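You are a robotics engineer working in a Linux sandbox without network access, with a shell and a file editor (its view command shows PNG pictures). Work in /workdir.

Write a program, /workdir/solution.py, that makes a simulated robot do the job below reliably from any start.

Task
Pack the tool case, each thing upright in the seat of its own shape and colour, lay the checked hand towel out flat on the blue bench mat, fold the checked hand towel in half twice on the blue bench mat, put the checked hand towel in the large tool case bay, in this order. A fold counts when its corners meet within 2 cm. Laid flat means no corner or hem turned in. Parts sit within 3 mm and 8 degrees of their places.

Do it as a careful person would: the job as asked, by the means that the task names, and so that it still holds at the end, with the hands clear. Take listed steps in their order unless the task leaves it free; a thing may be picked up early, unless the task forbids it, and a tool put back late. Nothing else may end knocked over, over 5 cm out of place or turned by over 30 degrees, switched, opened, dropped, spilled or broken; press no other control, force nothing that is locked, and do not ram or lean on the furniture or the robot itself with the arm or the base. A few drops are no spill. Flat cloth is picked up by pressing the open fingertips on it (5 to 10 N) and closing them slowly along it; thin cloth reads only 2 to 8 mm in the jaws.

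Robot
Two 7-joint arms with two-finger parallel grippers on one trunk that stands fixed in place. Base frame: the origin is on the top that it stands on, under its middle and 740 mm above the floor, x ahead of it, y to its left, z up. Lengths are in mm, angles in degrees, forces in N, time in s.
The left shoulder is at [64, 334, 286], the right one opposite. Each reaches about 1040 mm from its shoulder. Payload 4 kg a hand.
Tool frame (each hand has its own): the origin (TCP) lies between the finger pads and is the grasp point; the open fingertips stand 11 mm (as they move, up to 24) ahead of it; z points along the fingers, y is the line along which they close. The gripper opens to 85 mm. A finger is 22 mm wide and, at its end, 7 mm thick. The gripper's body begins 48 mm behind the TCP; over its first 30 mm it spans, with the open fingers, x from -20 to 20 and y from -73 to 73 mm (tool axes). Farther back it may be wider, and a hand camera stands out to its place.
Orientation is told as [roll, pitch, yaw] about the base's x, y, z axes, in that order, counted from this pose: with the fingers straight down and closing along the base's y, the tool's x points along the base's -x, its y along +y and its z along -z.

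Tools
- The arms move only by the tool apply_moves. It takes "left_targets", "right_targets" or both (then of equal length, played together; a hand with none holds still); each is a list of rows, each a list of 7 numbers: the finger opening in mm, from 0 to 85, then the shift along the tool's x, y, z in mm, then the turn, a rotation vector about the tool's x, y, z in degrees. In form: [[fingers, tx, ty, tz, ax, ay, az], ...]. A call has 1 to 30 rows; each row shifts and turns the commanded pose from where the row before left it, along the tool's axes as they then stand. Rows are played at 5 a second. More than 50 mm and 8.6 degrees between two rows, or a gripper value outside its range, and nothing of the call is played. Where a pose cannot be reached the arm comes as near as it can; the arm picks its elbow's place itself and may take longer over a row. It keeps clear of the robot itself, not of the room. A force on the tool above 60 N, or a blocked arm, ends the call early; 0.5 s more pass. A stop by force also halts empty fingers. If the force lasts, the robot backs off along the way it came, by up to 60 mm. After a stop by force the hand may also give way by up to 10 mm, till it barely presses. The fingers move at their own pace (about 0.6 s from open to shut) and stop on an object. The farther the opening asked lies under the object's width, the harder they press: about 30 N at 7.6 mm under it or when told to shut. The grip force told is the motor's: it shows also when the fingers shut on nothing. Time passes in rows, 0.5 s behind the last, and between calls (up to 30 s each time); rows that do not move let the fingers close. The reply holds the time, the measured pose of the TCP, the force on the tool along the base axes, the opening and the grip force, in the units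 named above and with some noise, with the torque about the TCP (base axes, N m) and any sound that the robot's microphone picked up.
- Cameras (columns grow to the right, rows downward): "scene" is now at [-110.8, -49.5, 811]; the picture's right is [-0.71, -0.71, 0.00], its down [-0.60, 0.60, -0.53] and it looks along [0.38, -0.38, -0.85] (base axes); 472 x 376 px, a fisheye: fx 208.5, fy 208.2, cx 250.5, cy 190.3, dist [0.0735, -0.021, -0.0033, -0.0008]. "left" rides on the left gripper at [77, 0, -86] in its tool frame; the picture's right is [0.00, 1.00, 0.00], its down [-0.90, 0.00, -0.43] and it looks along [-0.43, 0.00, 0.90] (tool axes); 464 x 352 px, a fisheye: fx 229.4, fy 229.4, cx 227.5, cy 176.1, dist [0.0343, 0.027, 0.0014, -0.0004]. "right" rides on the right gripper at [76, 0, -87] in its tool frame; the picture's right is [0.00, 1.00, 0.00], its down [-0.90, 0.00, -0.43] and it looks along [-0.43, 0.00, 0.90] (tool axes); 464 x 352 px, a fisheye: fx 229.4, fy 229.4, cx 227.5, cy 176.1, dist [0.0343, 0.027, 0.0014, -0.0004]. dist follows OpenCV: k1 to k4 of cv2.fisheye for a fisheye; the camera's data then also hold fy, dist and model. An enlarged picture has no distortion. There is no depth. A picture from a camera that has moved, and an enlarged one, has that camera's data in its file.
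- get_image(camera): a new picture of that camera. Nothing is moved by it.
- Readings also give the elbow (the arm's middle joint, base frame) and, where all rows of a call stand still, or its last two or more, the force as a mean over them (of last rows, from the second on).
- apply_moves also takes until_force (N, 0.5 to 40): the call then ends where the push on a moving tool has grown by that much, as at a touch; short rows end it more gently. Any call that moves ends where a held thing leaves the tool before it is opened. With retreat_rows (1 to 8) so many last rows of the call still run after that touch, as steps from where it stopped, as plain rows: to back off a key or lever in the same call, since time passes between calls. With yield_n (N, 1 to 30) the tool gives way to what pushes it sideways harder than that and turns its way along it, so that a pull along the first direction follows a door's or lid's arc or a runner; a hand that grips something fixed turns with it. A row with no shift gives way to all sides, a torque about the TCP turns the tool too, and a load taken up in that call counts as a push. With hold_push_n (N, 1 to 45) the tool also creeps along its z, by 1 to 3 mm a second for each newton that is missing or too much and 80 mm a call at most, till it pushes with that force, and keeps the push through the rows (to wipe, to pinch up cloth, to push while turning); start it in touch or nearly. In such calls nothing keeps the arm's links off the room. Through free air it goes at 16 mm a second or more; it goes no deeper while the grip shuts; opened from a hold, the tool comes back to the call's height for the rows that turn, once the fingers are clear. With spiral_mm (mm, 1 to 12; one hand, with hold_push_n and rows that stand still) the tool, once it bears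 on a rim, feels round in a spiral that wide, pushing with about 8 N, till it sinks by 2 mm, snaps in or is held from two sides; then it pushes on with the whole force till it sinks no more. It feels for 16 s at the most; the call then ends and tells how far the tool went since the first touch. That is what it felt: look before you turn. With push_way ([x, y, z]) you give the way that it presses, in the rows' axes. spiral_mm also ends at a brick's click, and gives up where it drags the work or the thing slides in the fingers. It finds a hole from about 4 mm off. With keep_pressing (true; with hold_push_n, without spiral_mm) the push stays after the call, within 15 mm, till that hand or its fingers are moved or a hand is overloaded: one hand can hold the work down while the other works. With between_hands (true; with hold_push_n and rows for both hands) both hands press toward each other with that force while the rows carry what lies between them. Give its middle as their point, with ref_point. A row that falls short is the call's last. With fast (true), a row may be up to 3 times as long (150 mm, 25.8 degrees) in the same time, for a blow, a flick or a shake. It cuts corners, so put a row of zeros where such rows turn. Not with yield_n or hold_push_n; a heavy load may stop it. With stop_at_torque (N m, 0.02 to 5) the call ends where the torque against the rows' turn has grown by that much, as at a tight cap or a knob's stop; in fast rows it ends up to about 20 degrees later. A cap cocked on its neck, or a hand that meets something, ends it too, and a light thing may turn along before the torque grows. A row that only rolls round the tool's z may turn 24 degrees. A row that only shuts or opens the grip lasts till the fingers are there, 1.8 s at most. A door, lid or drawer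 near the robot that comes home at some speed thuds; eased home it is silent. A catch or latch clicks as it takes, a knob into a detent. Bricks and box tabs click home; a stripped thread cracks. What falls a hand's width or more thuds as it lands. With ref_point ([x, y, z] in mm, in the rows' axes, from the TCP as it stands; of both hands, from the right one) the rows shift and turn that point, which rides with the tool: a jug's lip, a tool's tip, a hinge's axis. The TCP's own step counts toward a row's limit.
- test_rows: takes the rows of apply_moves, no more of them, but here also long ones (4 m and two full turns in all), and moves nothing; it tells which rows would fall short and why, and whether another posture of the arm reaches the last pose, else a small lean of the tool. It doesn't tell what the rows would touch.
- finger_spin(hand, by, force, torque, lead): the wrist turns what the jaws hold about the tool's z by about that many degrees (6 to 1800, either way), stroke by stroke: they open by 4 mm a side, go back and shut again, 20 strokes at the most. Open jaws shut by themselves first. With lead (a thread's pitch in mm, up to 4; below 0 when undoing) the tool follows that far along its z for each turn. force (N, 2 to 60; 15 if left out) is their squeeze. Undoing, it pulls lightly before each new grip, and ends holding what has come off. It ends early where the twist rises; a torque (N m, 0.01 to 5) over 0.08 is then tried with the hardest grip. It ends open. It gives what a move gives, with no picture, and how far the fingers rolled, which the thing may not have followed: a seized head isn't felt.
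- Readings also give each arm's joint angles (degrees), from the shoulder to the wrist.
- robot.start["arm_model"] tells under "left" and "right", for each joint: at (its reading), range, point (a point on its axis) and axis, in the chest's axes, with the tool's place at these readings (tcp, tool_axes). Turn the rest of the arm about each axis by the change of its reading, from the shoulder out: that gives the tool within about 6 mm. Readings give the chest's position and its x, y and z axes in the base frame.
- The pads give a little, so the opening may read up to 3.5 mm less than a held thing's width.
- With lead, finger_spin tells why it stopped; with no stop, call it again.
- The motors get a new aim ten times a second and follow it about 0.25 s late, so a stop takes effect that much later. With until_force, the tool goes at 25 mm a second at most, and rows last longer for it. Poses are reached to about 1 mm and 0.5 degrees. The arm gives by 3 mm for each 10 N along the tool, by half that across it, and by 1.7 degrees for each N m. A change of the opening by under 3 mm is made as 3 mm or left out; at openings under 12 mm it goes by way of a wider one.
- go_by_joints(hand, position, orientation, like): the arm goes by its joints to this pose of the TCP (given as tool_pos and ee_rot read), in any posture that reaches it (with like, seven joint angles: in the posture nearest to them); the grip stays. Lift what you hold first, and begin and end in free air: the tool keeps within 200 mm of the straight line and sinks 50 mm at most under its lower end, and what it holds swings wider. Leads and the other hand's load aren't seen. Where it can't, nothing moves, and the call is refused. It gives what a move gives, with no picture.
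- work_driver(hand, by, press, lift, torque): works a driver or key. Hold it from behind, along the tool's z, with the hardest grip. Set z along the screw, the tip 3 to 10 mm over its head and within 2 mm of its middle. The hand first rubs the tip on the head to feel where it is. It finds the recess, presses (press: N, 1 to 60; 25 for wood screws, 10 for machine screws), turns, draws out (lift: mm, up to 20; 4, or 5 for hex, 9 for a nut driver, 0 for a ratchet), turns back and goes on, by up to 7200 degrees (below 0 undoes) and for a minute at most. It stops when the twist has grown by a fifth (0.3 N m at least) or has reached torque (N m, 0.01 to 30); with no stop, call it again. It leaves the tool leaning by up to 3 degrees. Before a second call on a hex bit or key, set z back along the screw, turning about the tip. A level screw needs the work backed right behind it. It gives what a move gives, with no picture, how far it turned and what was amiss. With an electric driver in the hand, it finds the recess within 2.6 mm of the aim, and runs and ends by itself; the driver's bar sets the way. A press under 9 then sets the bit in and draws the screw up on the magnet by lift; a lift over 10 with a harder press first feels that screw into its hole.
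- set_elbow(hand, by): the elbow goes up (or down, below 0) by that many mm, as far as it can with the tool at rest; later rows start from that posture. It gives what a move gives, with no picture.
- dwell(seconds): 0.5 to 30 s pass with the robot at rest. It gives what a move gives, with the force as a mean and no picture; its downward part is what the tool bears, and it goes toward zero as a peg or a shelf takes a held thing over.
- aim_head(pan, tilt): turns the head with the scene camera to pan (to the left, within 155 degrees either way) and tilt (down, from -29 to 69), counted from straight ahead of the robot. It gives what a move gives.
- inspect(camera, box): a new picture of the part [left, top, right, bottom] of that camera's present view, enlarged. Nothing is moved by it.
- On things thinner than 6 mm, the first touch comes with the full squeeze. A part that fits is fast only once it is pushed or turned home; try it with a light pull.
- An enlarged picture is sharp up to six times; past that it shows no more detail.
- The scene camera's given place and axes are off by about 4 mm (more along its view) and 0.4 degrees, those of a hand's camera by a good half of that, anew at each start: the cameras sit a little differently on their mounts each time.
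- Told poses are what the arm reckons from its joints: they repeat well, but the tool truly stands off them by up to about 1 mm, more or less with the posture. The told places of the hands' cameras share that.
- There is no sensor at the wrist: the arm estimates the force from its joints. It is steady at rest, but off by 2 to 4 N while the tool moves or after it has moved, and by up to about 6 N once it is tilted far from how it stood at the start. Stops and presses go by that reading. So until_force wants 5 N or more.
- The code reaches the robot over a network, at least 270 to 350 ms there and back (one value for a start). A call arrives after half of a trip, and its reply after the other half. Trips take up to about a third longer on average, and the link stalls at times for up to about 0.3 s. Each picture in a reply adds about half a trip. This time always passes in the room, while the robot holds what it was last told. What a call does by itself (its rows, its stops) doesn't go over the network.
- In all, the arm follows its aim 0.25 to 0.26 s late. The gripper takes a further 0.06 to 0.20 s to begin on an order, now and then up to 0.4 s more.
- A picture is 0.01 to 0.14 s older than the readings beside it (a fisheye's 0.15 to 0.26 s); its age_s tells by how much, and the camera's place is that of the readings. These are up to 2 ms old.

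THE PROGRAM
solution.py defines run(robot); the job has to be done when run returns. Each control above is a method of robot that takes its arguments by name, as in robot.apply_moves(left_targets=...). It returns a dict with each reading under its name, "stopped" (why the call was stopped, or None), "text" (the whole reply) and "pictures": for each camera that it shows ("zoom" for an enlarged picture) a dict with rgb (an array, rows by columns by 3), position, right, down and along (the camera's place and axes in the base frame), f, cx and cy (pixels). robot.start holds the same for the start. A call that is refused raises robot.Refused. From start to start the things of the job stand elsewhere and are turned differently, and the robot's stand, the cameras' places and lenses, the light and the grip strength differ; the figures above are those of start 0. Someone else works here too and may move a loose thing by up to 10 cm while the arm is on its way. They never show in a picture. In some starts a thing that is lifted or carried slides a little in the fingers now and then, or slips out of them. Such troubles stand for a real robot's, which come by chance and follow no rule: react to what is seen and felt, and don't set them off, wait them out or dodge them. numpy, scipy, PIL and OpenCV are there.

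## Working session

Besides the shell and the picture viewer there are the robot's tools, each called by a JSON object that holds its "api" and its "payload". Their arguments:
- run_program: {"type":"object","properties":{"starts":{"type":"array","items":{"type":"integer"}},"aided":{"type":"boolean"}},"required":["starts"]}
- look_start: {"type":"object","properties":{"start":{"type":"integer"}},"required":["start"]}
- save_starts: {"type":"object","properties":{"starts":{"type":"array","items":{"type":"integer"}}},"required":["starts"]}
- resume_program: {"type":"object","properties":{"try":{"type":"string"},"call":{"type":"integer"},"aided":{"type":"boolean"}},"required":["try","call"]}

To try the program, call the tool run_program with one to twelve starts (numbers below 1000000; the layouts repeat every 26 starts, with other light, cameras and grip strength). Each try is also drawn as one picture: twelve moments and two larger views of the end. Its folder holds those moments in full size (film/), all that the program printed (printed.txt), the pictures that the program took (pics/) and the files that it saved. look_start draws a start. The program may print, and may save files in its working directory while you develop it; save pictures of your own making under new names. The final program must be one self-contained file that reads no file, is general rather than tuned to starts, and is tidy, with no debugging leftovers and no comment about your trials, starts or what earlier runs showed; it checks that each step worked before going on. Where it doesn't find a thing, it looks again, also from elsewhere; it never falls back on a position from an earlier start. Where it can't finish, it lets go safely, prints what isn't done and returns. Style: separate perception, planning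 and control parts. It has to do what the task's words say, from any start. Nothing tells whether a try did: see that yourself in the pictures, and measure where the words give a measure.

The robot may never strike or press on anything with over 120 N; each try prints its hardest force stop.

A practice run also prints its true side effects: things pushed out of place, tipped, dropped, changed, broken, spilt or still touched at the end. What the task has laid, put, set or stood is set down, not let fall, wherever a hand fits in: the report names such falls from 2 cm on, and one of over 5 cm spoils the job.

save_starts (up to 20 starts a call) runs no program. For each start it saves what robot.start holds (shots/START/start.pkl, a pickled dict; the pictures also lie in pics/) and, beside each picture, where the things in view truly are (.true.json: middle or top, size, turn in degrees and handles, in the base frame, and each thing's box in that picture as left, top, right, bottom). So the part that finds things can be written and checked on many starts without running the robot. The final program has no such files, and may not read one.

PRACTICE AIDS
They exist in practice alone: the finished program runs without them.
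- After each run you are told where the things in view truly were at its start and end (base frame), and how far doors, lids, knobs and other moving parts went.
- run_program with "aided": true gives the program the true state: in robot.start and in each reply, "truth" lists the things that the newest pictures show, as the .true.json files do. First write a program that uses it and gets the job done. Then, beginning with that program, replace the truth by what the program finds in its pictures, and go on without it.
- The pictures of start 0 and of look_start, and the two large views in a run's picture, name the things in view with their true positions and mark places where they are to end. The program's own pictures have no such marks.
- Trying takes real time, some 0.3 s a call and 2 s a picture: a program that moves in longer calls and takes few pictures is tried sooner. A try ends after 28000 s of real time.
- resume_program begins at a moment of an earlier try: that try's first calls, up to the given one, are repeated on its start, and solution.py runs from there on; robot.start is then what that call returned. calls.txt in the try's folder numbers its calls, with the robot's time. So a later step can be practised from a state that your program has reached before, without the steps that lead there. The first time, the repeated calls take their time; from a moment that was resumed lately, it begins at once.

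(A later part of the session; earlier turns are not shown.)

```bash
cd /workdir; cat dev/xfold.py; echo ------; cat dev/x1.py; echo -----; cat dev/tail_flat.py; echo ----; cat dev/towel_trace.py; echo ----; cat dev/harness.py
```

```text
def snap(arms,tag,at=None,r=130,z=10):
    v=arms._view(arms.robot.get_image(camera='scene')['pictures']['scene'],'scene') if not hasattr(arms,'sv') else arms.sv
    arms.sv=v
    px=v.pixels(at_height(at+r*unit(np.arange(0,360,45.)),z)); c=px.mean(0); s=max(np.ptp(px,axis=0).max(),60)/2
    arms.robot.inspect(camera='scene',box=[int(x) for x in (*(c-s),*(c+s))]); corners_now(tag)
def mfold(H,pinches,ends,trailing,drop,tag,snaps=True):
    arms=H.arms
    poses={h:arms.reach[h].unwound(H.pinch_pose(p)) for h,p in pinches.items()}
    H.hover(poses); H.pinch(poses); log('PINCHED',[arms.width(h) for h in poses])
    held={h:p.but(grip=0) for h,p in poses.items()}
    sl={h:laying(held[h].but(at=at_height(ends[h],MAT.height+tip_reach(0)+5)),trailing,drop) for h in poses}
    arms.go({h:[held[h].shifted(z=drop+10),sl[h][0].shifted(z=10)] for h in poses},20.)
    if snaps: snap(arms,tag+' up',np.mean([s[0].at[:2] for s in sl.values()],0),180,80)
    arms.go(sl,20.)
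    H.release(poses)
    c=H.look(np.array([425.,80]),200); corners_now(tag); return c

def edge_pose(H,h,p,body,lean,flip=0):
    pose=H.pinch_pose(p,flip).but(lean=lean*body)
    return H.arms.reach[h].unwound(pose.shifted(*(-body*tip_reach(p.opening)*np.sin(np.radians(lean))),3*(lean>0)))
def scoop(H,poses,inward,share=1.,f=7):
    arms=H.arms
    arms.go({hand: [pose.shifted(z=25)] for hand, pose in poses.items()})
    arms.move({hand: [pose] for hand, pose in poses.items()}, 5.0, until_force=10)
    rows={}
    for h in poses:
        p=arms.pose(h); o=p.grip
        rows[h]=[p]*5+[p.shifted(*(share*inward*(o-g)/2)).but(grip=g) for g in np.linspace(o,20,4)[1:] if share]+[p.shifted(*(share*inward*(o-6)/2)).but(grip=0)]*3
    arms.move(rows,hold_push_n=f); H.still_holding(poses)
def unscoop(H,hands,outward,extra,press):
    arms=H.arms; rows={}
    for h in hands:
        p=arms.pose(h)
        rows[h]=[p]*(4*bool(press))+[p.shifted(*(outward*(g/2+extra*g/40))).but(grip=g) for g in (14,22,31,40,40)]
    arms.move(rows,**({'hold_push_n':press} if press else {}))
    arms.go({h:[arms.pose(h).shifted(z=30),arms.pose(h).but(z=110)] for h in hands},25.)
def efold(H,pinches,ends,body,L,tag,lean=0,share=0,flip=0,back=22,extra=0,press=0,look=None):
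    arms=H.arms
    poses={h:edge_pose(H,h,p,body,lean,flip) for h,p in pinches.items()}
    H.hover(poses)
    for h,p in pinches.items():
        c=Cloth.find(arms.close_view(h,p.at,60),p.at,150,H.bench.mat,5. if L<300 else 7.); d=np.arange(-40,20,.5); on=c.covers(p.at+np.outer(d,body))
        sh=(d[np.argmax(on)]+PINCH_DEPTH)*body; log('edge shift',sh); poses[h]=poses[h].shifted(*sh)
    scoop(H,poses,body,share)
    log('PINCHED',[arms.width(h) for h in poses]); mid=np.mean(list(ends.values()),0)
    if L>300: arms.close_view('right',pinches['right'].at,90); corners_now(tag+' pinched')
    hang=L-37
    def P(h,s,z): return arms.reach[h].eased(poses[h].but(grip=0,lean=np.zeros(2),at=at_height(ends[h]+s*body,MAT.height+tip_reach(0)+z)),15)
    arms.go({h:[arms.pose(h).shifted(z=15),arms.pose(h).shifted(*(body*hang*.35),hang*.7),P(h,30,hang+25),P(h,-10,hang+15)] for h in poses},25.)
    snap(arms,tag+' up',mid,230,200)
    arms.go({h:[P(h,L/2+15,hang-L/2-5)] for h in poses},20.)
    for h in poses: arms.close_view(h,ends[h],100)
    corners_now(tag+' mid')
    t=tr('checked hand towel'); free=t[np.argsort(t[:,2])[:2],:2]
    for h in poses:
        c=free[np.argmin(norm(free-ends[h]))] if len(poses)==2 else free.mean(0)
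        ends[h]=ends[h]+(c-ends[h])@body*body
    if len(poses)==2:
        sh=(free.mean(0)-np.mean(list(ends.values()),0))@turned(body,90)*turned(body,90); ends={h:e+sh for h,e in ends.items()}
    else:
        held=t[np.argsort(t[:,2])[2:],:2].mean(0); sh=(free.mean(0)-held)@turned(body,90)*turned(body,90); ends={h:e+np.clip(sh,-25,25) for h,e in ends.items()}
    log('ends',ends)
    arms.go({h:[P(h,L/4+15,L/4-5),P(h,back,6 if L<300 else 10)] for h in poses},15.)
    arms.close_view('right',ends['right'],90); corners_now(tag+' down')
    unscoop(H,poses,-body,extra,press)
    c=H.look(mid+L/4*body,200 if L<300 else 130); corners_now(tag); return c
def leaned(H,h,at,psi,lean,o,z):
    p=Pose(np.zeros(3),psi,lean*unit(psi),o); f=p.axes()[:,2]
    return H.arms.reach[h].unwound(p.but(at=at_height(at,z+11*abs(np.sin(np.radians(lean))))-tip_reach(o)*f))
def tipped(at,z,psi,lean):
    p=Pose(np.zeros(3),psi,np.array(lean,float),0); return p.but(at=at_height(at,z)-tip_reach(0)*p.axes()[:,2])
def offs(tag,t,r):
    c=tr('checked hand towel'); m=c[:,:2].mean(0); d=norm(c[:,None]-c[None])
    log('OFFS',tag,'t',np.round((c[:,:2]-m)@t).astype(int).tolist(),'r',np.round((c[:,:2]-m)@r).astype(int).tolist(),'z',np.round(c[:,2]).astype(int).tolist(),f"gap {d.max():.0f} top {TRUTH['checked hand towel']['top_z']}",m.round())
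def hanglay(H,C,psi,floor,pitch,back,extra,tag,ang=33,hang=235,low=8):
    arms=H.arms; h='right'; R=arms.pose(h); r=unit(psi); t=unit(psi-90.); d=unit(psi-90.+ang); tip=R.at+tip_reach(0)*R.axes()[:,2]
    r0=unit(R.psi); hp=psi+ang
    arms.go({h:[R.shifted(z=30),tipped(tip[:2]+40*r0,140,R.psi,-.6*pitch*r0),tipped(tip[:2]+90*r0,hang+45,R.psi,-pitch*r0)]},20.)
    S=C+(hang+extra)*d
    arms.go({h:[tipped(S,floor+hang+45,hp,-pitch*unit(hp)),tipped(S,floor+hang+8,hp,-pitch*unit(hp))]},25.); snap(arms,tag+' up',S,150,130); offs(tag+' up',t,r)
    path=[tipped(C+(100+extra)*d,floor+100+low,hp,-pitch*unit(hp)),tipped(C+(extra+15)*d,floor+low+20,psi+ang/4,back*t*.8),tipped(C,floor+low,psi,back*t)]
    arms.go({h:path},15.); snap(arms,tag+' down',C+110*d,150); offs(tag+' down',t,r)
    p=arms.pose(h).but(grip=26); arms.move({h:[p,p,p.backed(60)]},15.)
    c=H.look(C+110*d,140); offs(tag,t,r); return c
def straightlay(H,C,psi,t,floor,back,extra,tag,hang=180,low=8,jog=0):
    arms=H.arms; h='right'; R=arms.pose(h); r=turned(t,90); tip=R.at+tip_reach(0)*R.axes()[:,2]; Z=np.zeros(2)
    S=C+(hang+extra)*t
    arms.go({h:[tipped(tip[:2],hang+(60 if jog else 25),R.psi,Z),tipped(S-jog*t,floor+hang+(58 if jog else 22),psi,Z),tipped(S-jog*t,floor+hang+12,psi,Z)]},20.); snap(arms,tag+' up',S,130,110); offs(tag+' up',t,r)
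    path=([tipped(S+jog*t,floor+hang+12,psi,Z),tipped(S+jog*t,floor+hang,psi,Z),tipped(S-10*t,floor+hang-22,psi,Z)] if jog else [tipped(S,floor+hang+5,psi,Z)])+[tipped(C+(80+extra)*t,floor+80+low,psi,Z),tipped(C+(extra+10)*t,floor+low+14,psi,back*t),tipped(C,floor+low,psi,back*t)]
    arms.go({h:path},15.); snap(arms,tag+' down',C+90*t,130); offs(tag+' down',t,r)
    p=arms.pose(h).but(grip=24); arms.move({h:[p,p,p.backed(60)]},15.)
    c=H.look(C+90*t,130); offs(tag,t,r); return c
def tipview(arms,h,tag):
    p=arms.pose(h); arms.close_view(h,p.at[:2],40,p.at[2]-22); log('TIP',tag,'z',round(p.at[2],1),'w',arms.width(h),'gf',arms.state[h+'_gripper_force'],'F',arms.force(h))
def edge_at(H,h,at,body,z=7.):
    c=Cloth.find(H.arms.close_view(h,at,60),at,150,H.bench.mat,z); d=np.arange(-40,30,.5); on=c.covers(at+np.outer(d,body)); return at+d[np.argmax(on)]*body
def scoop_pose(H,h,edge,body,psi,o,out,lean,side=0.):
    p=Pose(np.zeros(3),psi,lean*body+side*unit(psi),o); f=p.axes()[:,2]
    return H.arms.reach[h].unwound(p.but(at=at_height(edge+(o/2-out)*body,3+2+o/2*abs(np.sin(np.radians(lean)))+11*abs(np.sin(np.radians(side))))-tip_reach(o)*f))
def scoop2(H,poses,body,f=7,views=False,share=1.):
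    arms=H.arms
    arms.go({h:[p.shifted(z=20)] for h,p in poses.items()})
    for h,p in poses.items(): arms.move({h:[p.shifted(z=-4)]},5.,until_force=8)
    P={h:arms.pose(h) for h in poses}
    arms.move({h:[p]*4 for h,p in P.items()},hold_push_n=f,keep_pressing=True)
    P={h:arms.pose(h) for h in poses}; o=list(P.values())[0].grip
    def at(p,g,gg=None): return p.shifted(*(share*body*(o-g)/2),tip_reach(g)-tip_reach(o)).but(grip=g if gg is None else gg)
    if views: tipview(arms,'right','pressed')
    gs=np.arange(o-4,15,-4.)
    arms.move({h:[at(p,g) for g in gs] for h,p in P.items()},hold_push_n=f,keep_pressing=True)
    if views: tipview(arms,'right','half')
    arms.move({h:[arms.pose(h).shifted(*(share*body*3)).but(grip=0)]*3 for h,p in P.items()},hold_push_n=f)
    if views: tipview(arms,'right','shut')
    log('PINCHED',[arms.width(h) for h in poses],[arms.state[h+'_gripper_force'] for h in poses])
def jaw(tip,psi,lean,o,side):
    """pose whose finger on the given horizontal side (vector) has the tip of its pad at tip"""
    p=Pose(np.zeros(3),psi,np.array(lean,float),o); A=p.axes(); y=A[:,1]*np.sign(A[:2,1]@side)
    return p.but(at=np.array(tip,float)-tip_reach(o)*A[:,2]-y*o/2)
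def arch(H,h,edge,body,psi,o,g,lean=3,f=8):
    arms=H.arms; P=scoop_pose(H,h,edge,body,psi,o,4,lean)
    arms.go({h:[P.shifted(z=20)]}); arms.move({h:[P.shifted(z=-4)]},5.,until_force=8); p=arms.pose(h)
    arms.move({h:[p]*3+[p.shifted(*(body*(o-x)/2),tip_reach(x)-tip_reach(o)).but(grip=x) for x in np.linspace(o,g,9)[1:]]},hold_push_n=f)
    p=arms.pose(h).but(grip=g+4); arms.go({h:[p.shifted(z=3),p.shifted(z=50)]},15.)
def turnover(H,h,tip,t,psi,L,lean0,lean1,end,tag,o=50):
    arms=H.arms; U=arms.reach[h].unwound
    G=U(jaw(tip,psi,-lean0*t,o,t))
    arms.go({h:over(arms.pose(h),G.backed(70))}); arms.close_view(h,tip[:2],70,15)
    arms.go({h:[G.backed(14).shifted(*(14*t))]},15.); arms.move({h:[G]},6.,until_force=10); arms.close_view(h,tip[:2],50,15)
    arms.go({h:[U(jaw(tip+[0,0,3],psi,-lean0*t,g,t)) for g in (42,34,26,18)]+[U(jaw(tip+[0,0,3],psi,-lean0*t,6,t)).but(grip=0)]*3}); log('PINCHED',arms.width(h),arms.state[h+'_gripper_force']); arms.close_view(h,tip[:2],50,15); corners_now('clamped')
    def P(s):
        a=np.pi*s; m=(tip[:2]+end)/2; r=(tip[:2]-end)/2
        return U(tipped(m+r*np.cos(a),tip[2]+3+.72*norm(r)*np.sin(a)+6*s,psi,(-lean0+(lean0+lean1)*s)*t))
    arms.go({h:[P(s) for s in np.linspace(0,.5,7)[1:]]},20.); snap(arms,tag+' top',(tip[:2]+end)/2,150,70)
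    arms.go({h:[P(s) for s in np.linspace(.5,.9,6)[1:]]},20.); snap(arms,tag+' near',end+60*t,130,30)
    arms.go({h:[P(1)]},10.); arms.close_view(h,end,70,15); corners_now(tag+' down')
    p=arms.pose(h).but(grip=16); arms.go({h:[p,p,p.backed(20).shifted(*(-12*t)),p.backed(70).shifted(*(-12*t))]},10.)
    c=H.look(end+80*t,140); corners_now(tag); return c
def from_axes(at,z,y,o,h,arms):
    z=z/norm(z); y=y-z*(y@z); y/=norm(y); A=np.stack([np.cross(y,z),y,z],1)
    lean=unit(heading(z[:2]))*np.degrees(np.arccos(-z[2])); p=Pose(np.array(at,float),0.,lean,o)
    spin=FINGERS_DOWN@p.axes().T@A@FINGERS_DOWN
    return arms.reach[h].unwound(p.but(psi=heading(spin[:2,0])))
def push_case(H):
    arms=H.arms; p=arms.reach['right'].unwound(Pose(np.array([655.,15,45]),270,grip=0)); arms.go({'right':over(arms.pose('right'),p.but(z=110))+[p]}); arms.go({'right':[p.shifted(75),p.shifted(60,z=80)]},12.)
def rolled(H,h,tip,t,lean,roll,o):
    """fingers point along -t, lower pad tip at tip, rolled about t"""
    T=np.r_[t,0]; Z=np.array([0,0,1.]); Rr=Rotation.from_rotvec(T*roll,degrees=True).as_matrix(); a=np.radians(lean)
    z=Rr@(-T*np.sin(a)-Z*np.cos(a)); y=Rr@(T*np.cos(a)-Z*np.sin(a))
    return from_axes(tip-tip_reach(o)*z-y*o/2,z,y,o,h,H.arms)
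def carry(H,h,tip,t,lean0,lean1,end,tag,arc=.72):
    arms=H.arms
    def P(s):
        a=np.pi*s; m=(tip[:2]+end)/2; r=(tip[:2]-end)/2
        return rolled(H,h,at_height(m+r*np.cos(a),15+arc*norm(r)*np.sin(a)),t,lean0-(lean0+lean1)*s,0,0)
    arms.go({h:[P(s) for s in np.linspace(0,.5,7)[1:]]},20.); snap(arms,tag+' top',(tip[:2]+end)/2,150,70)
    arms.go({h:[P(s) for s in np.linspace(.5,.9,6)[1:]]},20.); arms.close_view(h,end+20*t,90,30); corners_now(tag+' near')
    arms.go({h:[P(1)]},10.); arms.close_view(h,end,70,15); corners_now(tag+' down')
    p=arms.pose(h).but(grip=16); arms.go({h:[p,p,p.backed(20).shifted(*(-12*t)),p.backed(70).shifted(*(-12*t))]},10.)
    c=H.look(end+80*t,140); corners_now(tag); return c
def unscoop2(H,hands,outward,o,press=4):
    arms=H.arms; rows={}
    for h in hands:
        p=arms.pose(h)
        rows[h]=[p]*4+[p.shifted(*(outward*(g-4)/2)).but(grip=g) for g in np.linspace(14,o,6)]+[p.shifted(*(outward*(o-4)/2)).but(grip=o)]
    arms.move(rows,hold_push_n=press)
    arms.go({h:[arms.pose(h).shifted(z=30),arms.pose(h).backed(90)] for h in hands},25.)
def efold2(H,hands,ends,body,L,o,tag):
    """hands hold; ends: where the edge points under each hand are to lie"""
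    arms=H.arms; held={h:arms.pose(h) for h in hands}; hang=L-(o-4); mid=np.mean(list(ends.values()),0); w=turned(body,90)
    def P(h,s,z):
        p=held[h].but(grip=0,lean=(held[h].lean@w)*w); return arms.reach[h].eased(p.but(at=at_height(ends[h]+s*body,MAT.height+z+11*abs(np.sin(np.radians(p.lean@w))))-tip_reach(0)*p.axes()[:,2]),12)
    arms.go({h:[held[h].shifted(z=15),held[h].shifted(*(body*hang*.3),hang*.65),P(h,40,hang+25),P(h,-10,hang+15)] for h in hands},25.)
    snap(arms,tag+' up',mid,230,200)
    arms.go({h:[P(h,L/2+15,hang-L/2-5)] for h in hands},20.)
    arms.close_view('right',mid+60*body,130); corners_now(tag+' mid')
    t=tr('checked hand towel'); free=t[np.argsort(t[:,2])[:2],:2].mean(0); up=t[np.argsort(t[:,2])[2:],:2].mean(0)
    sh=((free-mid)@body)*body+np.clip((free-up)@w,-25,25)*w; ends={h:e+sh for h,e in ends.items()}; log('ends',ends)
    arms.go({h:[P(h,L/4+25,L/4-15),P(h,o-10,14)] for h in hands},15.)
    arms.close_view('right',mid+sh+30*body,90); corners_now(tag+' down')
    unscoop2(H,hands,-body,o)
    c=H.look(mid+L/4*body,140); corners_now(tag); return c
def stow(H,h,body0,body1,far,L,o,tag,floor=5):
    """far: where the far side is to lie; L: length of the packet along body"""
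    arms=H.arms; held=arms.pose(h); hang=L-(o-5); turn=wrap(heading(body1)-heading(body0))
    def P(s,z): return arms.reach[h].eased(tipped(far-s*body1,floor+z,held.psi+turn,np.zeros(2)),12)
    up=held.shifted(*(body0*hang*.6),hang+55).but(lean=np.zeros(2))
    arms.go({h:[held.shifted(z=12),held.shifted(*(body0*hang*.35),hang*.75),up]},20.); snap(arms,tag+' up',up.at[:2],130,90)
    arms.go({h:[P(8,hang+55),P(8,hang+12)]},25.); snap(arms,tag+' over',far,130,70)
    arms.go({h:[P(.55*hang+12,.55*hang),P(hang+6,12)]},12.); arms.close_view(h,far-hang*body1,110); corners_now(tag+' down')
    unscoop2(H,[h],-body1,o)
    c=H.look(far-L/2*body1,140); corners_now(tag); return c
def side_view(H,at,psi,r=110,z=10):
    arms=H.arms; p=Pose(at_height(at,z)-190*np.r_[unit(psi)*np.sin(np.radians(48)),-np.cos(np.radians(48))],psi+180,38*unit(psi),85)
    p=arms.reach['right'].unwound(Pose(at_height(at-150*unit(psi),95),psi,30*unit(psi),85))
    if arms.can({'right':over(arms.pose('right'),p)}): arms.go({'right':over(arms.pose('right'),p)}); arms.close_view('right',at,r,z)
------
def dev(robot):
    arms,bench=resumed(robot); H=TowelHands(bench); k=RUN%3; h='right'; o=[48,62,76][k]
    c=H.look(np.array([425.,130]),140); q=c.corners(ALONG); log(q); t=unit(heading(q[1]-q[0])); w=turned(t,90)
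    at,body,ps,b1,far,L=(q[1]+q[2])/2,-t,heading(w),-ACROSS,np.array([765.,-85]),196
    H.hover({h:scoop_pose(H,h,at,body,ps,o,6,7)}); at=edge_at(H,h,at,body)
    scoop2(H,{h:scoop_pose(H,h,at,body,ps,o,6,7)},body,10); tipview(arms,h,'shut'); corners_now('shut')
    stow(H,h,body,b1,far,L,o,'bay')
-----
_cp=corner_pinch
def corner_pinch(cloth,tip):
    v=START%6
    if tip.angle<62: return _cp(cloth,tip)
    k=np.argmax(tip.hems); al=tip.sides[k]; body=turned(al,90)*np.sign(tip.sides[1-k]@turned(al,90))
    if v in (0,1,5):
        p=hem_pinch(cloth,tip,al,body,20 if v==0 else 26); p.opening=(36,46,0,0,0,44)[v]; p.at=p.at+body*(0,5,0,0,0,16)[v]; return p
    if v in (2,3): return Pinch(tip.at+tip.inward*(40,33)[v-2],heading(tip.inward),tip,(52,40)[v-2])
    return Pinch(tip.at+tip.inward*25,heading(tip.inward)+90,tip,48)
_pi=TowelHands.pinch
def _pinch(s,poses):
    try: _pi(s,poses)
    finally: log('PINCHED',[(h[0],p.grip,s.arms.width(h),s.arms.state[h+'_gripper_force']) for h,p in poses.items()])
TowelHands.pinch=_pinch
def dev(robot):
    arms=Arms(robot); bench=Bench(arms); bench.find_mat(); bench.park('left'); bench.find_case()
    hands=TowelHands(bench)
    try: c=Spreader(hands).run(); print('flat',c.spread,TRUTH['checked hand towel']['lies_open'])
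    except Trouble as t: print(t)
----
SHOW_TOWEL[0]=True
trace('plan',lambda o:f"{o[0].name} worth {o[0].worth:.2f} "+' '.join(f"{p.at} s{p.tip.sure:.1f} dtrue {norm(tr('checked hand towel')[:,:2]-p.tip.at).min() if TRUTH else -1:.0f}" for p in o[0].pinches)+f" body {o[0].body}",Spreader)
trace('look',lambda c:f"spread {c.spread:.2f} flat {c.lies_flat()} rect {np.hstack(rectangle(c.outline))}",TowelHands)
trace('correction',lambda s:s,TowelHands)
def resumed(robot):
    s0=pickle.load(open(f'/workdir/shots/{START%26}/start.pkl','rb'))
    robot.start=dict(robot.r.dwell(seconds=.5),arm_model=s0['arm_model'])
    arms=Arms(robot); arms.set_frame(-45.); bench=Bench(arms)
    for h in HANDS: arms.grip[h]=min(85.,arms.width(h)) if arms.state[h+'_gripper_force']<1.5 else 0.
    bench.mat=Placed(MAT,np.array([425.,44.5])); bench.case=Case(Placed(CASE,np.array([840.,15.6])),{KINDS[0]:Placed(KINDS[0],np.array([950.,0]))})
    return arms,bench
def corners_now(tag=''):
    c=tr('checked hand towel'); t=TRUTH['checked hand towel']; d=norm(c[:,None]-c[None]); d2=norm(c[:,None,:2]-c[None,:,:2]); near=d<70
    log('CORNERS',tag,np.round(c).astype(int).tolist(),f"gap3 {d[near].max():.0f} gap2 {d2[near].max():.0f} open {t['lies_open']} top {t['top_z']}")
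----


# ---------------------------------------------------------------- dev harness
import os, pickle, time, traceback, sys
np.set_printoptions(precision=1, suppress=True, linewidth=220)
cv2.setNumThreads(1)
START = int(os.getcwd().split('start')[-1]) if 'start' in os.getcwd() else 0
_LOG = open('log.txt', 'w'); _T0 = time.time(); _A = [None]; _N = [0]; TRUTH = {}
def log(*a):
    A = _A[0]
    print(f"[{A.state['clock'] if A else 0:.0f}|{time.time()-_T0:.0f}|c{_N[0]}]", *a, file=_LOG, flush=True)
_print = print
def print(*a, **k):
    _print(*a, **k)
    if 'file' not in k: log('PRINT', *a)
def _caller():
    f = sys._getframe(2); names = []
    while f and len(names) < 3:
        if f.f_code.co_name not in ('go', 'move', '_move', 'run', '<lambda>', '_w', 'dev'): names.append(f.f_code.co_name)
        f = f.f_back
    return '<'.join(names[:2])
class Spy:
    def __init__(s, r): s.r = r; s.start = r.start; s.Refused = r.Refused; s.last = None; s.note(r.start)
    def note(s, o):
        for t in o.get('truth', None) or []: TRUTH[t['name']] = t
        s.last = o
    def __getattr__(s, n):
        f = getattr(s.r, n)
        def g(**k):
            _N[0] += 1
            o = f(**k); s.note(o); return o
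        return g
_init = Arms.__init__
def _i(s, r): _init(s, r); _A[0] = s
Arms.__init__ = _i
_mv = Arms.move
def _move(s, paths, step=45.0, **o):
    ok = _mv(s, paths, step, **o)
    extra = [l for l in s.state['text'].split('\n') if l and not l.startswith(('clock', 'left_', 'right_', 'chest', 'head', 'left joints', 'right joints', 'truth'))]
    log(_caller(), *[f"{h[0]} {s.pose(h).vector()} e{(s.pose(h).vector()-paths[h][-1].vector())[:4]} w{s.width(h)} gf{s.state[h+'_gripper_force']} F{s.force(h)} j{np.round(s.state[h+'_joint angles']).astype(int).tolist()} el{(np.array(s.state[h+'_elbow'])@s.frame)[1]:.0f}" for h in paths], (s.state['stopped'] or '')[:90], *[e[:150] for e in extra if not e.startswith('stopped')])
    return ok
Arms.move = _move
_re = Arms.raise_elbow
def _r(s, h):
    a = s.state[h+'_joint angles']; _re(s, h); b = s.state[h+'_joint angles']
    if a is not b: log('elbow', h, np.round(a), np.round(b), s.pose(h).vector())
Arms.raise_elbow = _r
_te = Arms.tuck_left_elbow
def _t(s):
    a = s.state['left_joint angles']; _te(s); b = s.state['left_joint angles']
    if a is not b: log('elbow tuck', np.round(a), np.round(b), s.pose('left').vector())
Arms.tuck_left_elbow = _t
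_can = Arms.can
def _c(s, paths):
    ok = _can(s, paths)
    if not ok: log('cannot', _caller(), [p.vector().round().astype(int).tolist() for h in paths for p in paths[h][:3]], s.robot.last['text'][:260].replace('\n', ' '))
    return ok
Arms.can = _c
def tr(name):
    t = TRUTH.get(name)
    if not t: return None
    F = _A[0].frame
    if 'own_corners' in t: return np.array(t['own_corners']) @ F
    return np.r_[np.array(t['centre']) @ F, t['yaw'] - heading(F[:2, 0]) + (90 if name == 'fuse carton' else 0), t['tilt']]
os.makedirs('views', exist_ok=True)
def _wrapview(name):
    f = getattr(Arms, name)
    def _w(s, *a, **k):
        v = f(s, *a, **k); who = _caller(); fresh = {t['name']: t for t in s.robot.last.get('truth', None) or []}
        pickle.dump(dict(picture=v.picture, position=v.position, axes=v.axes, solids=v.in_the_way, truth=fresh, frame=s.frame, who=who, args=a, pose={h: s.pose(h).vector() for h in HANDS}), open(f'views/{_N[0]:04d}.pkl', 'wb'))
        t = fresh.get('checked hand towel')
        log('view', who, a[0], *([np.round(tr(t['name'])).astype(int).tolist(), 'open', t['lies_open'], 'top', t['top_z']] if t and SHOW_TOWEL[0] else []))
        return v
    setattr(Arms, name, _w)
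SHOW_TOWEL = [False]
_wrapview('wide_view'); _wrapview('close_view')
def _show(p):
    if not isinstance(p, Placed): return p
    t = tr(p.kind.name) if p.kind.name != 'bench mat' else None
    return f"{p.kind.name} {p.at} yaw {p.yaw:.1f} foot {p.foot:.1f} s{p.score:.2f}" + (f" TRUE {t} err {p.at-t[:2]} {wrap(p.yaw-t[3],180):.1f}" if t is not None else '')
def trace(name, show=_show, owner=None):
    f = getattr(owner, name) if owner else globals()[name]
    def _w(*a, **k):
        o = f(*a, **k)
        if o is not None and (owner or sys._getframe(1).f_code.co_name not in ('find_part', 'find_seats', '<dictcomp>', 'find_case') or name == 'mount_error'): log(' ', name, show(o))
        return o
    if owner: setattr(owner, name, _w)
    else: globals()[name] = _w
for _n in ('find_part', 'fit_thing', 'fit_seat', 'find_large'): trace(_n)
trace('find_seats', lambda o: [(k.name.split()[1], p.at.round(1).tolist(), round(p.score, 2)) for k, p in o.items()])
trace('mount_error', lambda o: (o[0].round(2).tolist(), [(k.name.split()[1], p.round(1).tolist()) for k, p in o[1].items()]))
trace('plan', lambda t: f"{t.grip.part.kind.name} grip {t.grip.pose.vector()} -> {t.pose().vector()} cost {t.grip.cost:.1f}/{t.cost:.1f} seated {t.seated}", Packer)
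_run = globals().get('run')
def run(robot):
    try: (globals().get('dev') or _run)(Spy(robot))
    except BaseException:
        log(traceback.format_exc()); _print(traceback.format_exc()[-600:])
    log('end, cpu', time.process_time())
RUN = int(os.path.basename(os.getcwd())[:3]) if 'start' in os.getcwd() else 0
```

```bash
cd /workdir; cat src/h_pack.py src/e_plan.py
```

```text
# =============================================================================
# The job: finding the way round the bench, and packing the case
# =============================================================================

class Bench:
    """What has been seen on the bench. The right hand works at the case."""

    def __init__(self, arms):
        self.arms = arms
        self.mat = self.case = None

    def find_mat(self):
        for pan in (None, -45, 0, -90, 45, 90):
            if pan is not None:
                self.arms.robot.aim_head(pan=pan, tilt=55)
            view = self.arms.wide_view("scene")
            mat = find_large(view, MAT, (0, 0), 2000)
            if mat:
                mat = fit_thing(view, mat, 10.0, 4.0)
                yaw = mat.yaw + (180 if mat.at @ unit(mat.yaw) < 0 else 0)
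                self.arms.set_frame(yaw)
                self.mat = replace(mat, at=turned(mat.at, -yaw), yaw=0.0)
                return
        raise Trouble("the blue mat is not to be seen")

    def park(self, hand):
        """Draw a hand back, high up before its shoulder."""
        arms, reach = self.arms, self.arms.reach[hand]
        spot = at_height(reach.shoulder[:2] + (260, 20 if hand == "left" else -30), 330)
        if norm(arms.pose(hand).at - spot) > 10:
            arms.go({hand: over(arms.pose(hand), reach.unwound(Pose(spot, 180.0, grip=arms.grip[hand])), 100)})
        arms.raise_elbow(hand)

    def go_to_look(self, spot, z, psi=180.0, hand="right"):
        """Bring the hand's camera to look down on a spot; False if it can't get there."""
        arms, reach = self.arms, self.arms.reach[hand]
        pose = reach.eased(reach.unwound(Pose(at_height(spot, z), psi, grip=arms.grip[hand])))
        path = over(arms.pose(hand), pose)
        if not arms.can({hand: path}):
            return False
        arms.go({hand: path})
        arms.raise_elbow(hand)
        return True

    def find_case(self):
        """Find the case and its seats; seeing them from all sides also shows how the camera sits."""
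        arms = self.arms
        for offset in ((300, -75), (450, -75), (300, 75), (0, -200)):
            if not self.go_to_look(self.mat.outward(offset), 330, 270):
                continue
            view = arms.wide_view("right")
            body = find_large(view, CASE, view.position[:2], 1000)
            seats = find_seats(view, body) if body else {}
            if len(seats) >= 3:
                break
        else:
            raise Trouble("the tool case is not to be seen")
        overview, middle = view, np.mean([seat.at for seat in seats.values()], 0)
        seats.update(find_seats(arms.close_view("right", middle, 160, CASE_FLOOR), body))
        sights = []
        for offset, z, psi in (((0, 0), 150, 270), ((-25, 60), 110, 190), ((-25, -60), 110, 170), ((0, 0), 150, 90)):
            if self.go_to_look(middle + offset, z, psi):
                view = arms.close_view("right", middle + offset, z, CASE_FLOOR)
                sights.append((view, {kind: fit_seat(view, seat, 6.0) for kind, seat in seats.items()
                                      if shows_seat(view, seat)}))
        error, middles = mount_error(sights)
        arms.camera_error["right"] = error
        overview = overview.corrected(error)
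        self.mat = fit_thing(overview, self.mat, 15.0, 2.5)
        self.case = Case(fit_thing(overview, body, 15.0, 4.0),
                         {kind: replace(seats[kind], at=at) for kind, at in middles.items()})

    def find_case_again(self):
        """Look where the case has got to."""
        case = self.case
        if not self.go_to_look(case.body.at - (110, 40), 330, 270):
            raise Trouble("the case is out of reach")
        view = self.arms.wide_view("right")
        body = find_large(view, CASE, case.body.at, 700)
        if not body:
            raise Trouble("the case is not to be seen")
        body = fit_thing(view, body, 15.0, 4.0)
        case.body = replace(body, yaw=case.body.yaw + wrap(body.yaw - case.body.yaw, 180))
        seats = [seat for kind, seat in find_seats(view, body).items()
                 if kind in case.layout and norm(seat.at - case.seat(kind).at) < 15]
        if seats:
            case.follow(seats)

    def foot_at(self, point):
        if self.case.body.beyond(point) < 0:
            return CASE_FLOOR
        return MAT.height if self.mat.beyond(point) < 0 else 0.0


class Packer:
    """Packs the parts into their seats, one by one, and checks each."""

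    def __init__(self, bench):
        self.bench, self.arms, self.reach = bench, bench.arms, bench.arms.reach["right"]
        self.loose, self.packed = {}, set()

    def run(self):
        wanted = [kind for kind in KINDS if kind in self.bench.case.layout]
        tries = dict.fromkeys(wanted, 0)
        self.search(wanted)
        while True:
            left = [kind for kind in wanted if kind not in self.packed and tries[kind] < 7]
            if not left:
                return [kind for kind in KINDS if kind not in self.packed]
            kind = min(left, key=lambda kind: self.awkwardness(kind) + 2 * tries[kind])
            tries[kind] += 1
            try:
                self.pack(kind)
            except Trouble as trouble:
                print(f"{kind.name}: {trouble}")
                self.let_go()

    # ---- looking for parts

    def search_spots(self):
        """Lines of spots along the bench, from the case toward the robot."""
        mat, case = self.bench.mat, self.bench.case.body
        far = mat.inward(case.at)[0] + CASE.length / 2 - 70
        spots = [mat.outward([x, y]) for y in (-MAT.width / 2 - 65, -70, 90)
                 for x in np.arange(far, -MAT.length / 2, -165)]
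        return [spot for spot in spots if spot[0] > self.reach.shoulder[0] + 100]

    def search(self, kinds, near=None):
        """Look along the bench, or outward from a place, till these parts are found."""
        for kind in kinds:
            self.loose.pop(kind, None)
        spots = self.search_spots()
        if near is not None:
            spots = [near] + sorted(spots, key=lambda spot: norm(spot - near))
        for spot in spots:
            if all(kind in self.loose and self.loose[kind].score > 0.55 for kind in kinds):
                return
            if self.bench.go_to_look(spot, 200):
                self.note_parts(self.arms.close_view("right", spot, 140), kinds, spot, 340)

    def note_parts(self, view, kinds, spot, size):
        def ruled_out(part):
            seat = self.bench.case.seat(part.kind)
            taken = [other for other in self.things_but(part.kind) if other.kind.hue is not None
                     or other.kind in self.packed or other.score > part.score]
            return norm(part.at - seat.at) < 12 or any(other.beyond(part.at) < 5 for other in taken)

        for kind in sorted(kinds, key=lambda kind: kind.hue is None):
            part = find_part(view, kind, spot, size, self.bench.foot_at, ruled_out)
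            if part and (kind not in self.loose or part.score > self.loose[kind].score):
                self.loose[kind] = part

    # ---- choosing what to do

    def things_but(self, kind):
        case = self.bench.case
        parts = [*self.loose.values(), *map(case.seat, self.packed)]
        return [part for part in parts if part.kind is not kind] + case.walls()

    def awkwardness(self, kind):
        """Low parts go first, so that the fingers pass over them later; hemmed-in ones wait."""
        if kind not in self.loose:
            return 30.0
        ways = grips(self.loose[kind], self.things_but(kind), self.reach)
        return 0.7 * KINDS.index(kind) + (ways[0].cost if ways else 25.0)

    def resting_place(self, kind):
        """A free spot on the mat, where a part can be gripped anew."""
        things = self.things_but(kind)
        return max((Placed(kind, self.bench.mat.outward([x, y]), 0.0, MAT.height) for x in (150, 60) for y in (-40, 40)),
                   key=lambda spot: min(70.0, *(thing.beyond(spot.at) for thing in things)))

    def plan(self, part):
        """The best transfer that the arm can make: to the seat, or else to the mat for a new grip."""
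        things = self.things_but(part.kind)
        ways = grips(part, things, self.reach)
        found = transfers(ways, self.bench.case.seat(part.kind), things, self.reach, True)[:8]
        found += [replace(way, cost=way.cost + 3)
                  for way in transfers(ways, self.resting_place(part.kind), things, self.reach, False)[:14]]
        for transfer in sorted(found, key=lambda way: way.cost):
            grip = transfer.grip.pose
            path = over(self.arms.pose("right"), grip.backed(85)) + [grip] + carry_path(transfer, things)
            if self.arms.can({"right": path + [transfer.pose()]}):
                return transfer
        raise Trouble("no grip is in reach")

    # ---- doing it

    def pack(self, kind):
        if kind not in self.loose:
            self.search([kind])
        self.arms.raise_elbow("right")
        transfer = self.approach(kind)
        self.take(transfer)
        if not transfer.seated:
            self.lower(transfer)
            return self.release(transfer)
        aimed = self.aim_at_seat(transfer)
        if aimed and self.insert(aimed):
            self.release(aimed)
            return self.check(aimed)
        self.put_by(transfer)
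        self.bench.find_case_again()
        raise Trouble("it didn't go into its seat")

    def approach(self, kind):
        """Stand over the part, and make sure that it is still where it was."""
        for _ in range(5):
            if kind not in self.loose:
                raise Trouble("it is not to be seen")
            part = self.loose[kind]
            transfer = self.plan(part)
            self.arms.go({"right": over(self.arms.pose("right"), transfer.grip.pose.backed(85).but(grip=85))})
            view = self.arms.close_view("right", part.at, kind.length / 2 + 35, part.foot + kind.body)
            seen = find_part(view, kind, part.at, kind.length + 70, lambda at: part.foot)
            if not seen:
                self.search([kind], near=part.at)
                continue
            self.loose[kind] = seen
            turn = 0.0 if kind.round else wrap(seen.yaw - part.yaw, 180)
            if norm(seen.at - part.at) < 8 and abs(turn) < 6:
                return replace(transfer, grip=transfer.grip.moved_to(seen), turn=transfer.turn - turn)
        raise Trouble("it doesn't stay in one place")

    def take(self, transfer):
        arms, grip = self.arms, transfer.grip
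        arms.settle("right", grip.pose.shifted(z=grip.part.kind.height + 4))
        if not arms.move({"right": [grip.pose]}, 4.0, until_force=12):
            raise Trouble("the fingers came down on something")
        arms.go({"right": [grip.holding()] * 2})
        if not -6 < arms.width("right") - grip.width < 2:
            raise Trouble("the fingers did not close on it as they should")
        path = carry_path(transfer, self.things_but(grip.part.kind))
        arms.go({"right": path}, 35.0)
        self.still_holding(transfer)

    def still_holding(self, transfer):
        if self.arms.width("right") < transfer.grip.width - 7:
            raise Trouble("it slipped out")

    def aim_at_seat(self, transfer):
        """The transfer as it has to be for the seat that is now seen, or None."""
        seat = transfer.place
        view = self.arms.close_view("right", seat.at, seat.kind.length / 2 + 25, CASE_FLOOR)
        seen = fit_seat(view, seat, 6.0, 4.0)
        if seen.score < 0.35:
            return None
        self.bench.case.follow([seen])
        turn = 0.0 if seat.kind.round else seen.yaw - seat.yaw
        return replace(transfer, place=seen, turn=transfer.turn + turn)

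    def lower(self, transfer):
        """Bring the part down till it touches; tells how far above its place that was."""
        arms, pose = self.arms, transfer.pose()
        near = pose.shifted(z=RIM_TOP - CASE_FLOOR + 7)
        if norm((arms.pose("right").at - pose.at)[:2]) > 5:
            arms.go({"right": [pose.but(z=max(arms.pose("right").at[2], near.at[2]))]}, 25.0)
        arms.settle("right", near)
        self.still_holding(transfer)
        arms.move({"right": [pose.shifted(z=-1.0)]}, 1.8, until_force=7)
        self.still_holding(transfer)
        return arms.pose("right").at[2] - pose.at[2]

    def insert(self, transfer):
        """Lower the part to the floor of its seat, feeling for the way past the rim."""
        psi = transfer.pose().psi
        for shift in ((0, 0), (1.8, 0), (-1.8, 0), (0, 1.5), (0, -1.5), (3.6, 0), (-3.6, 0)):
            place = replace(transfer.place, at=transfer.place.at + turned(np.array(shift, float), psi))
            short = self.lower(replace(transfer, place=place))
            if not 6 < short < 12:
                return short < 3
            self.arms.go({"right": [self.arms.pose("right").shifted(z=6)]})
        return False

    def release(self, transfer):
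        opened = self.arms.pose("right").but(grip=transfer.grip.width + 6)
        self.arms.go({"right": [opened, opened, opened.shifted(z=45)]}, 15.0)
        self.loose[transfer.place.kind] = transfer.place

    def put_by(self, transfer):
        """Stand the part that is held on the mat."""
        spot = self.resting_place(transfer.place.kind)
        aside = replace(transfer, place=replace(spot, yaw=transfer.place.yaw), seated=False)
        high = transfer.pose().at[2] + 55
        self.arms.go({"right": [self.arms.pose("right").but(z=high), aside.pose().but(z=high),
                                aside.pose().shifted(z=25)]}, 30.0)
        self.lower(aside)
        self.release(aside)

    def check(self, transfer):
        place, kind = transfer.place, transfer.place.kind
        self.arms.go({"right": [transfer.pose().backed(85).but(grip=85)]})
        view = self.arms.close_view("right", place.at, kind.length / 2 + 25, place.foot + kind.body)
        seen = fit_thing(view, place, 8.0, 10.0, RIM_TOP)
        if seen.score < 0.3 or norm(seen.at - place.at) > 3.5 or abs(seen.yaw - place.yaw) > 6:
            self.loose[kind] = replace(seen, foot=CASE_FLOOR + 3)
            raise Trouble("it doesn't sit in its seat")
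        del self.loose[kind]
        self.packed.add(kind)

    def let_go(self):
        pose = self.arms.pose("right")
        opened = pose.but(grip=min(85.0, self.arms.width("right") + 10))
        self.arms.move({"right": [opened, opened.but(z=max(pose.at[2], 110))]}, 25.0)
        self.arms.move({"right": [self.arms.pose("right").but(grip=85)]})


# =============================================================================
# Planning: reach, room for the fingers, and grips on the parts
# =============================================================================

class Reach:
    """A quick guess of what an arm reaches, from its shoulder, its links and its wrist."""

    def __init__(self, model, chest_position, chest_axes):
        points = np.array(model["point"], float)
        self.shoulder = chest_position + chest_axes @ np.r_[points[0, :2], points[1, 2]]
        self.hand_length = norm(np.array(model["tcp"]) - points[5])
        upper, fore = norm(points[3] - points[1]), norm(points[5] - points[3])
        self.longest = upper + fore
        self.shortest = np.sqrt(upper ** 2 + fore ** 2 + 2 * upper * fore * unit(model["range"][3][1])[0])

    def wrist(self, pose):
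        return pose.backed(self.hand_length).at - self.shoulder

    def spare(self, pose):
        """How far the wrist stays from the nearest and farthest that it can be."""
        distance = norm(self.wrist(pose))
        return min(distance - self.shortest, self.longest - distance)

    def winding(self, pose):
        """The last joint's angle, about; it stops short of half a turn either way."""
        return pose.psi - 180 - heading(self.wrist(pose))

    def unwound(self, pose):
        return pose.but(psi=pose.psi - 360 * np.round(self.winding(pose) / 360))

    def eased(self, pose, spare=25.0):
        """The pose with as little more lean as brings it well into reach."""
        outward = unit(heading(pose.at[:2] - self.shoulder[:2]))
        far = norm(self.wrist(pose)) > (self.shortest + self.longest) / 2
        for lean in np.arange(0.0, 50.0, 2.0):
            eased = pose.but(lean=pose.lean + outward * (lean if far else -lean))
            if self.spare(eased) >= spare:
                break
        return eased


@lru_cache(maxsize=64)
def hand_solids(opening):
    """Points round each pad, each finger's links, the gripper's body and the camera, in the tool's axes."""
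    def finger(side, rises):
        return np.array([(x * (11 if rise < 35 else 20), side * (opening / 2 + out), tip_reach(opening) - rise)
                         for rise in rises for x in (-1, 0, 1) for out in (0, np.interp(rise, (15, 48), (7.5, 31)))])

    def across(*places):
        return np.array([(x, y, z) for x, z in places for y in (-35, 0, 35)], float)

    return ([finger(side, rises) for side in (-1, 1) for rises in ((0, 8, 15), (15, 23, 31, 40, 48, 62))]
            + [across((-20, -48), (20, -48), (-38, -80), (38, -80)), across((60, -70), (92, -80))])


def clearance(pose, things):
    """The least gap between the hand and upright things, and between its body and the bench."""
    local = np.vstack(hand_solids(pose.grip))
    points = pose.at + local @ pose.axes().T
    least = points[local[:, 2] < -20, 2].min() - MAT.height - 5
    for thing in things:
        beside, above = thing.beyond(points[:, :2]), points[:, 2] - thing.foot - thing.kind.height
        least = min(least, np.maximum(beside, above).min())
    return least


@dataclass(eq=False)
class Grip:
    """A way to take a part: the hand's pose at it, open, and the part's width between the fingers."""
    part: Placed
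    pose: Pose
    width: float
    cost: float = 0.0

    def holding(self):
        return self.pose.but(grip=self.width - 10.0)

    def at(self, place, turn):
        """The holding pose that stands the part on a place, turned by that much."""
        return self.holding().carried(at_height(self.part.at, self.part.foot),
                                      at_height(place.at, place.foot), turn)

    def moved_to(self, part):
        turn = 0.0 if part.kind.round else wrap(part.yaw - self.part.yaw, 180)
        return replace(self, part=part, pose=self.at(part, turn).but(grip=self.pose.grip))


@dataclass(eq=False)
class Transfer:
    """A grip, and the place and turn with which the part is set down."""
    grip: Grip
    place: Placed
    turn: float
    cost: float
    seated: bool

    def pose(self):
        return self.grip.at(self.place, self.turn)


def tight(gap, wanted):
    return max(0.0, wanted - gap) / wanted


def arm_cost(reach, pose):
    """What speaks against a pose; infinite where the arm would not get there."""
    spare, winding = min(reach.spare(pose), reach.spare(pose.shifted(z=50))), abs(reach.winding(pose))
    if spare < 5 or winding > 168:
        return np.inf
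    return 3 * tight(spare, 35) ** 2 + 2 * ramp(winding, 120, 168) + winding / 400


def grips(part, things, reach):
    """Ways to take a part with the pads flat on its sides, the best first."""
    kind = part.kind
    if kind.round:
        sides = [(psi, kind.width) for psi in np.arange(0.0, 360.0, 15.0)]
    else:
        sides = [(part.yaw + quarter * 90, kind.length if quarter % 2 else kind.width) for quarter in range(4)]
    found = []
    for psi, width in sides:
        if width > 70:
            continue
        tip_height = np.clip(kind.body - 10, 8.5, 11.5)
        for lean in (0, -10, 10, -20, 20, -32, 32, -45, -55):
            upright = Pose(np.zeros(3), psi, lean * unit(psi))
            fingers, dip = upright.axes()[:, 2], 11 * abs(unit(lean)[1])
            tip = at_height(part.at + 8 * fingers[:2], part.foot + tip_height + dip * (1 - ramp(abs(lean), 0, 150)))
            pose = reach.unwound(upright.but(at=tip - tip_reach(width) * fingers))
            cost = arm_cost(reach, pose) + (lean / 30) ** 2 + 0.3 * (width > kind.width)
            if cost == np.inf:
                continue
            for play in (7.0, 5.0, 3.5):
                pose = pose.but(grip=min(85.0, width + 2 * play))
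                gap = clearance(pose, things)
                if gap >= play:
                    break
            if gap >= 1.0:
                found.append(Grip(part, pose, width, cost + 5 * tight(min(gap, play), 6) ** 2))
    return sorted(found, key=lambda grip: grip.cost)


def transfers(ways, place, things, reach, seated):
    """Ways to stand a part on a place with one of these grips, the best first."""
    found = []
    for grip in ways[:24]:
        part = grip.part
        turns = np.arange(-180.0, 181.0, 15.0) if part.kind.round else \
            wrap(place.yaw - part.yaw, 180) + np.array([-180.0, 0.0, 180.0])
        rated = [(arm_cost(reach, grip.at(place, turn)) + abs(turn) / 300, turn) for turn in turns]
        for cost, turn in sorted(pair for pair in rated if pair[0] < np.inf)[:8]:
            gap = clearance(grip.at(place, turn).but(grip=grip.width + 6), things)
            if gap >= 1.0:
                found.append(Transfer(grip, place, turn, grip.cost + cost + 4 * tight(gap, 6) ** 2, seated))
    return sorted(found, key=lambda transfer: transfer.cost)


def carry_path(transfer, things):
    """From the lift to a hover from which the camera looks straight down on the place, past the part."""
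    grip, part, place = transfer.grip, transfer.grip.part, transfer.place
    ahead = unit(transfer.pose().psi) * (part.kind.length / 2 + 36)
    shares = np.linspace(0, 1, 3 + int(abs(transfer.turn) / 25))
    line = part.at + np.outer(np.linspace(0, 1, 30), place.at + ahead - part.at)
    below = [thing.foot + thing.kind.height for thing in things
             if thing.beyond(line).min() < part.kind.length / 2 + 40]
    height = max(below + [MAT.height + 10]) + 9
    return [grip.at(Placed(part.kind, part.at + share * (place.at + ahead - part.at), foot=height),
                    share * transfer.turn) for share in shares]


def over(start, end, height=100.0):
    """A path that keeps the fingers above the things on the bench."""
    path = [start.but(z=height)] if start.at[2] < height - 25 else []
    return path + ([end.but(z=height), end] if end.at[2] < height - 25 else [end])
```

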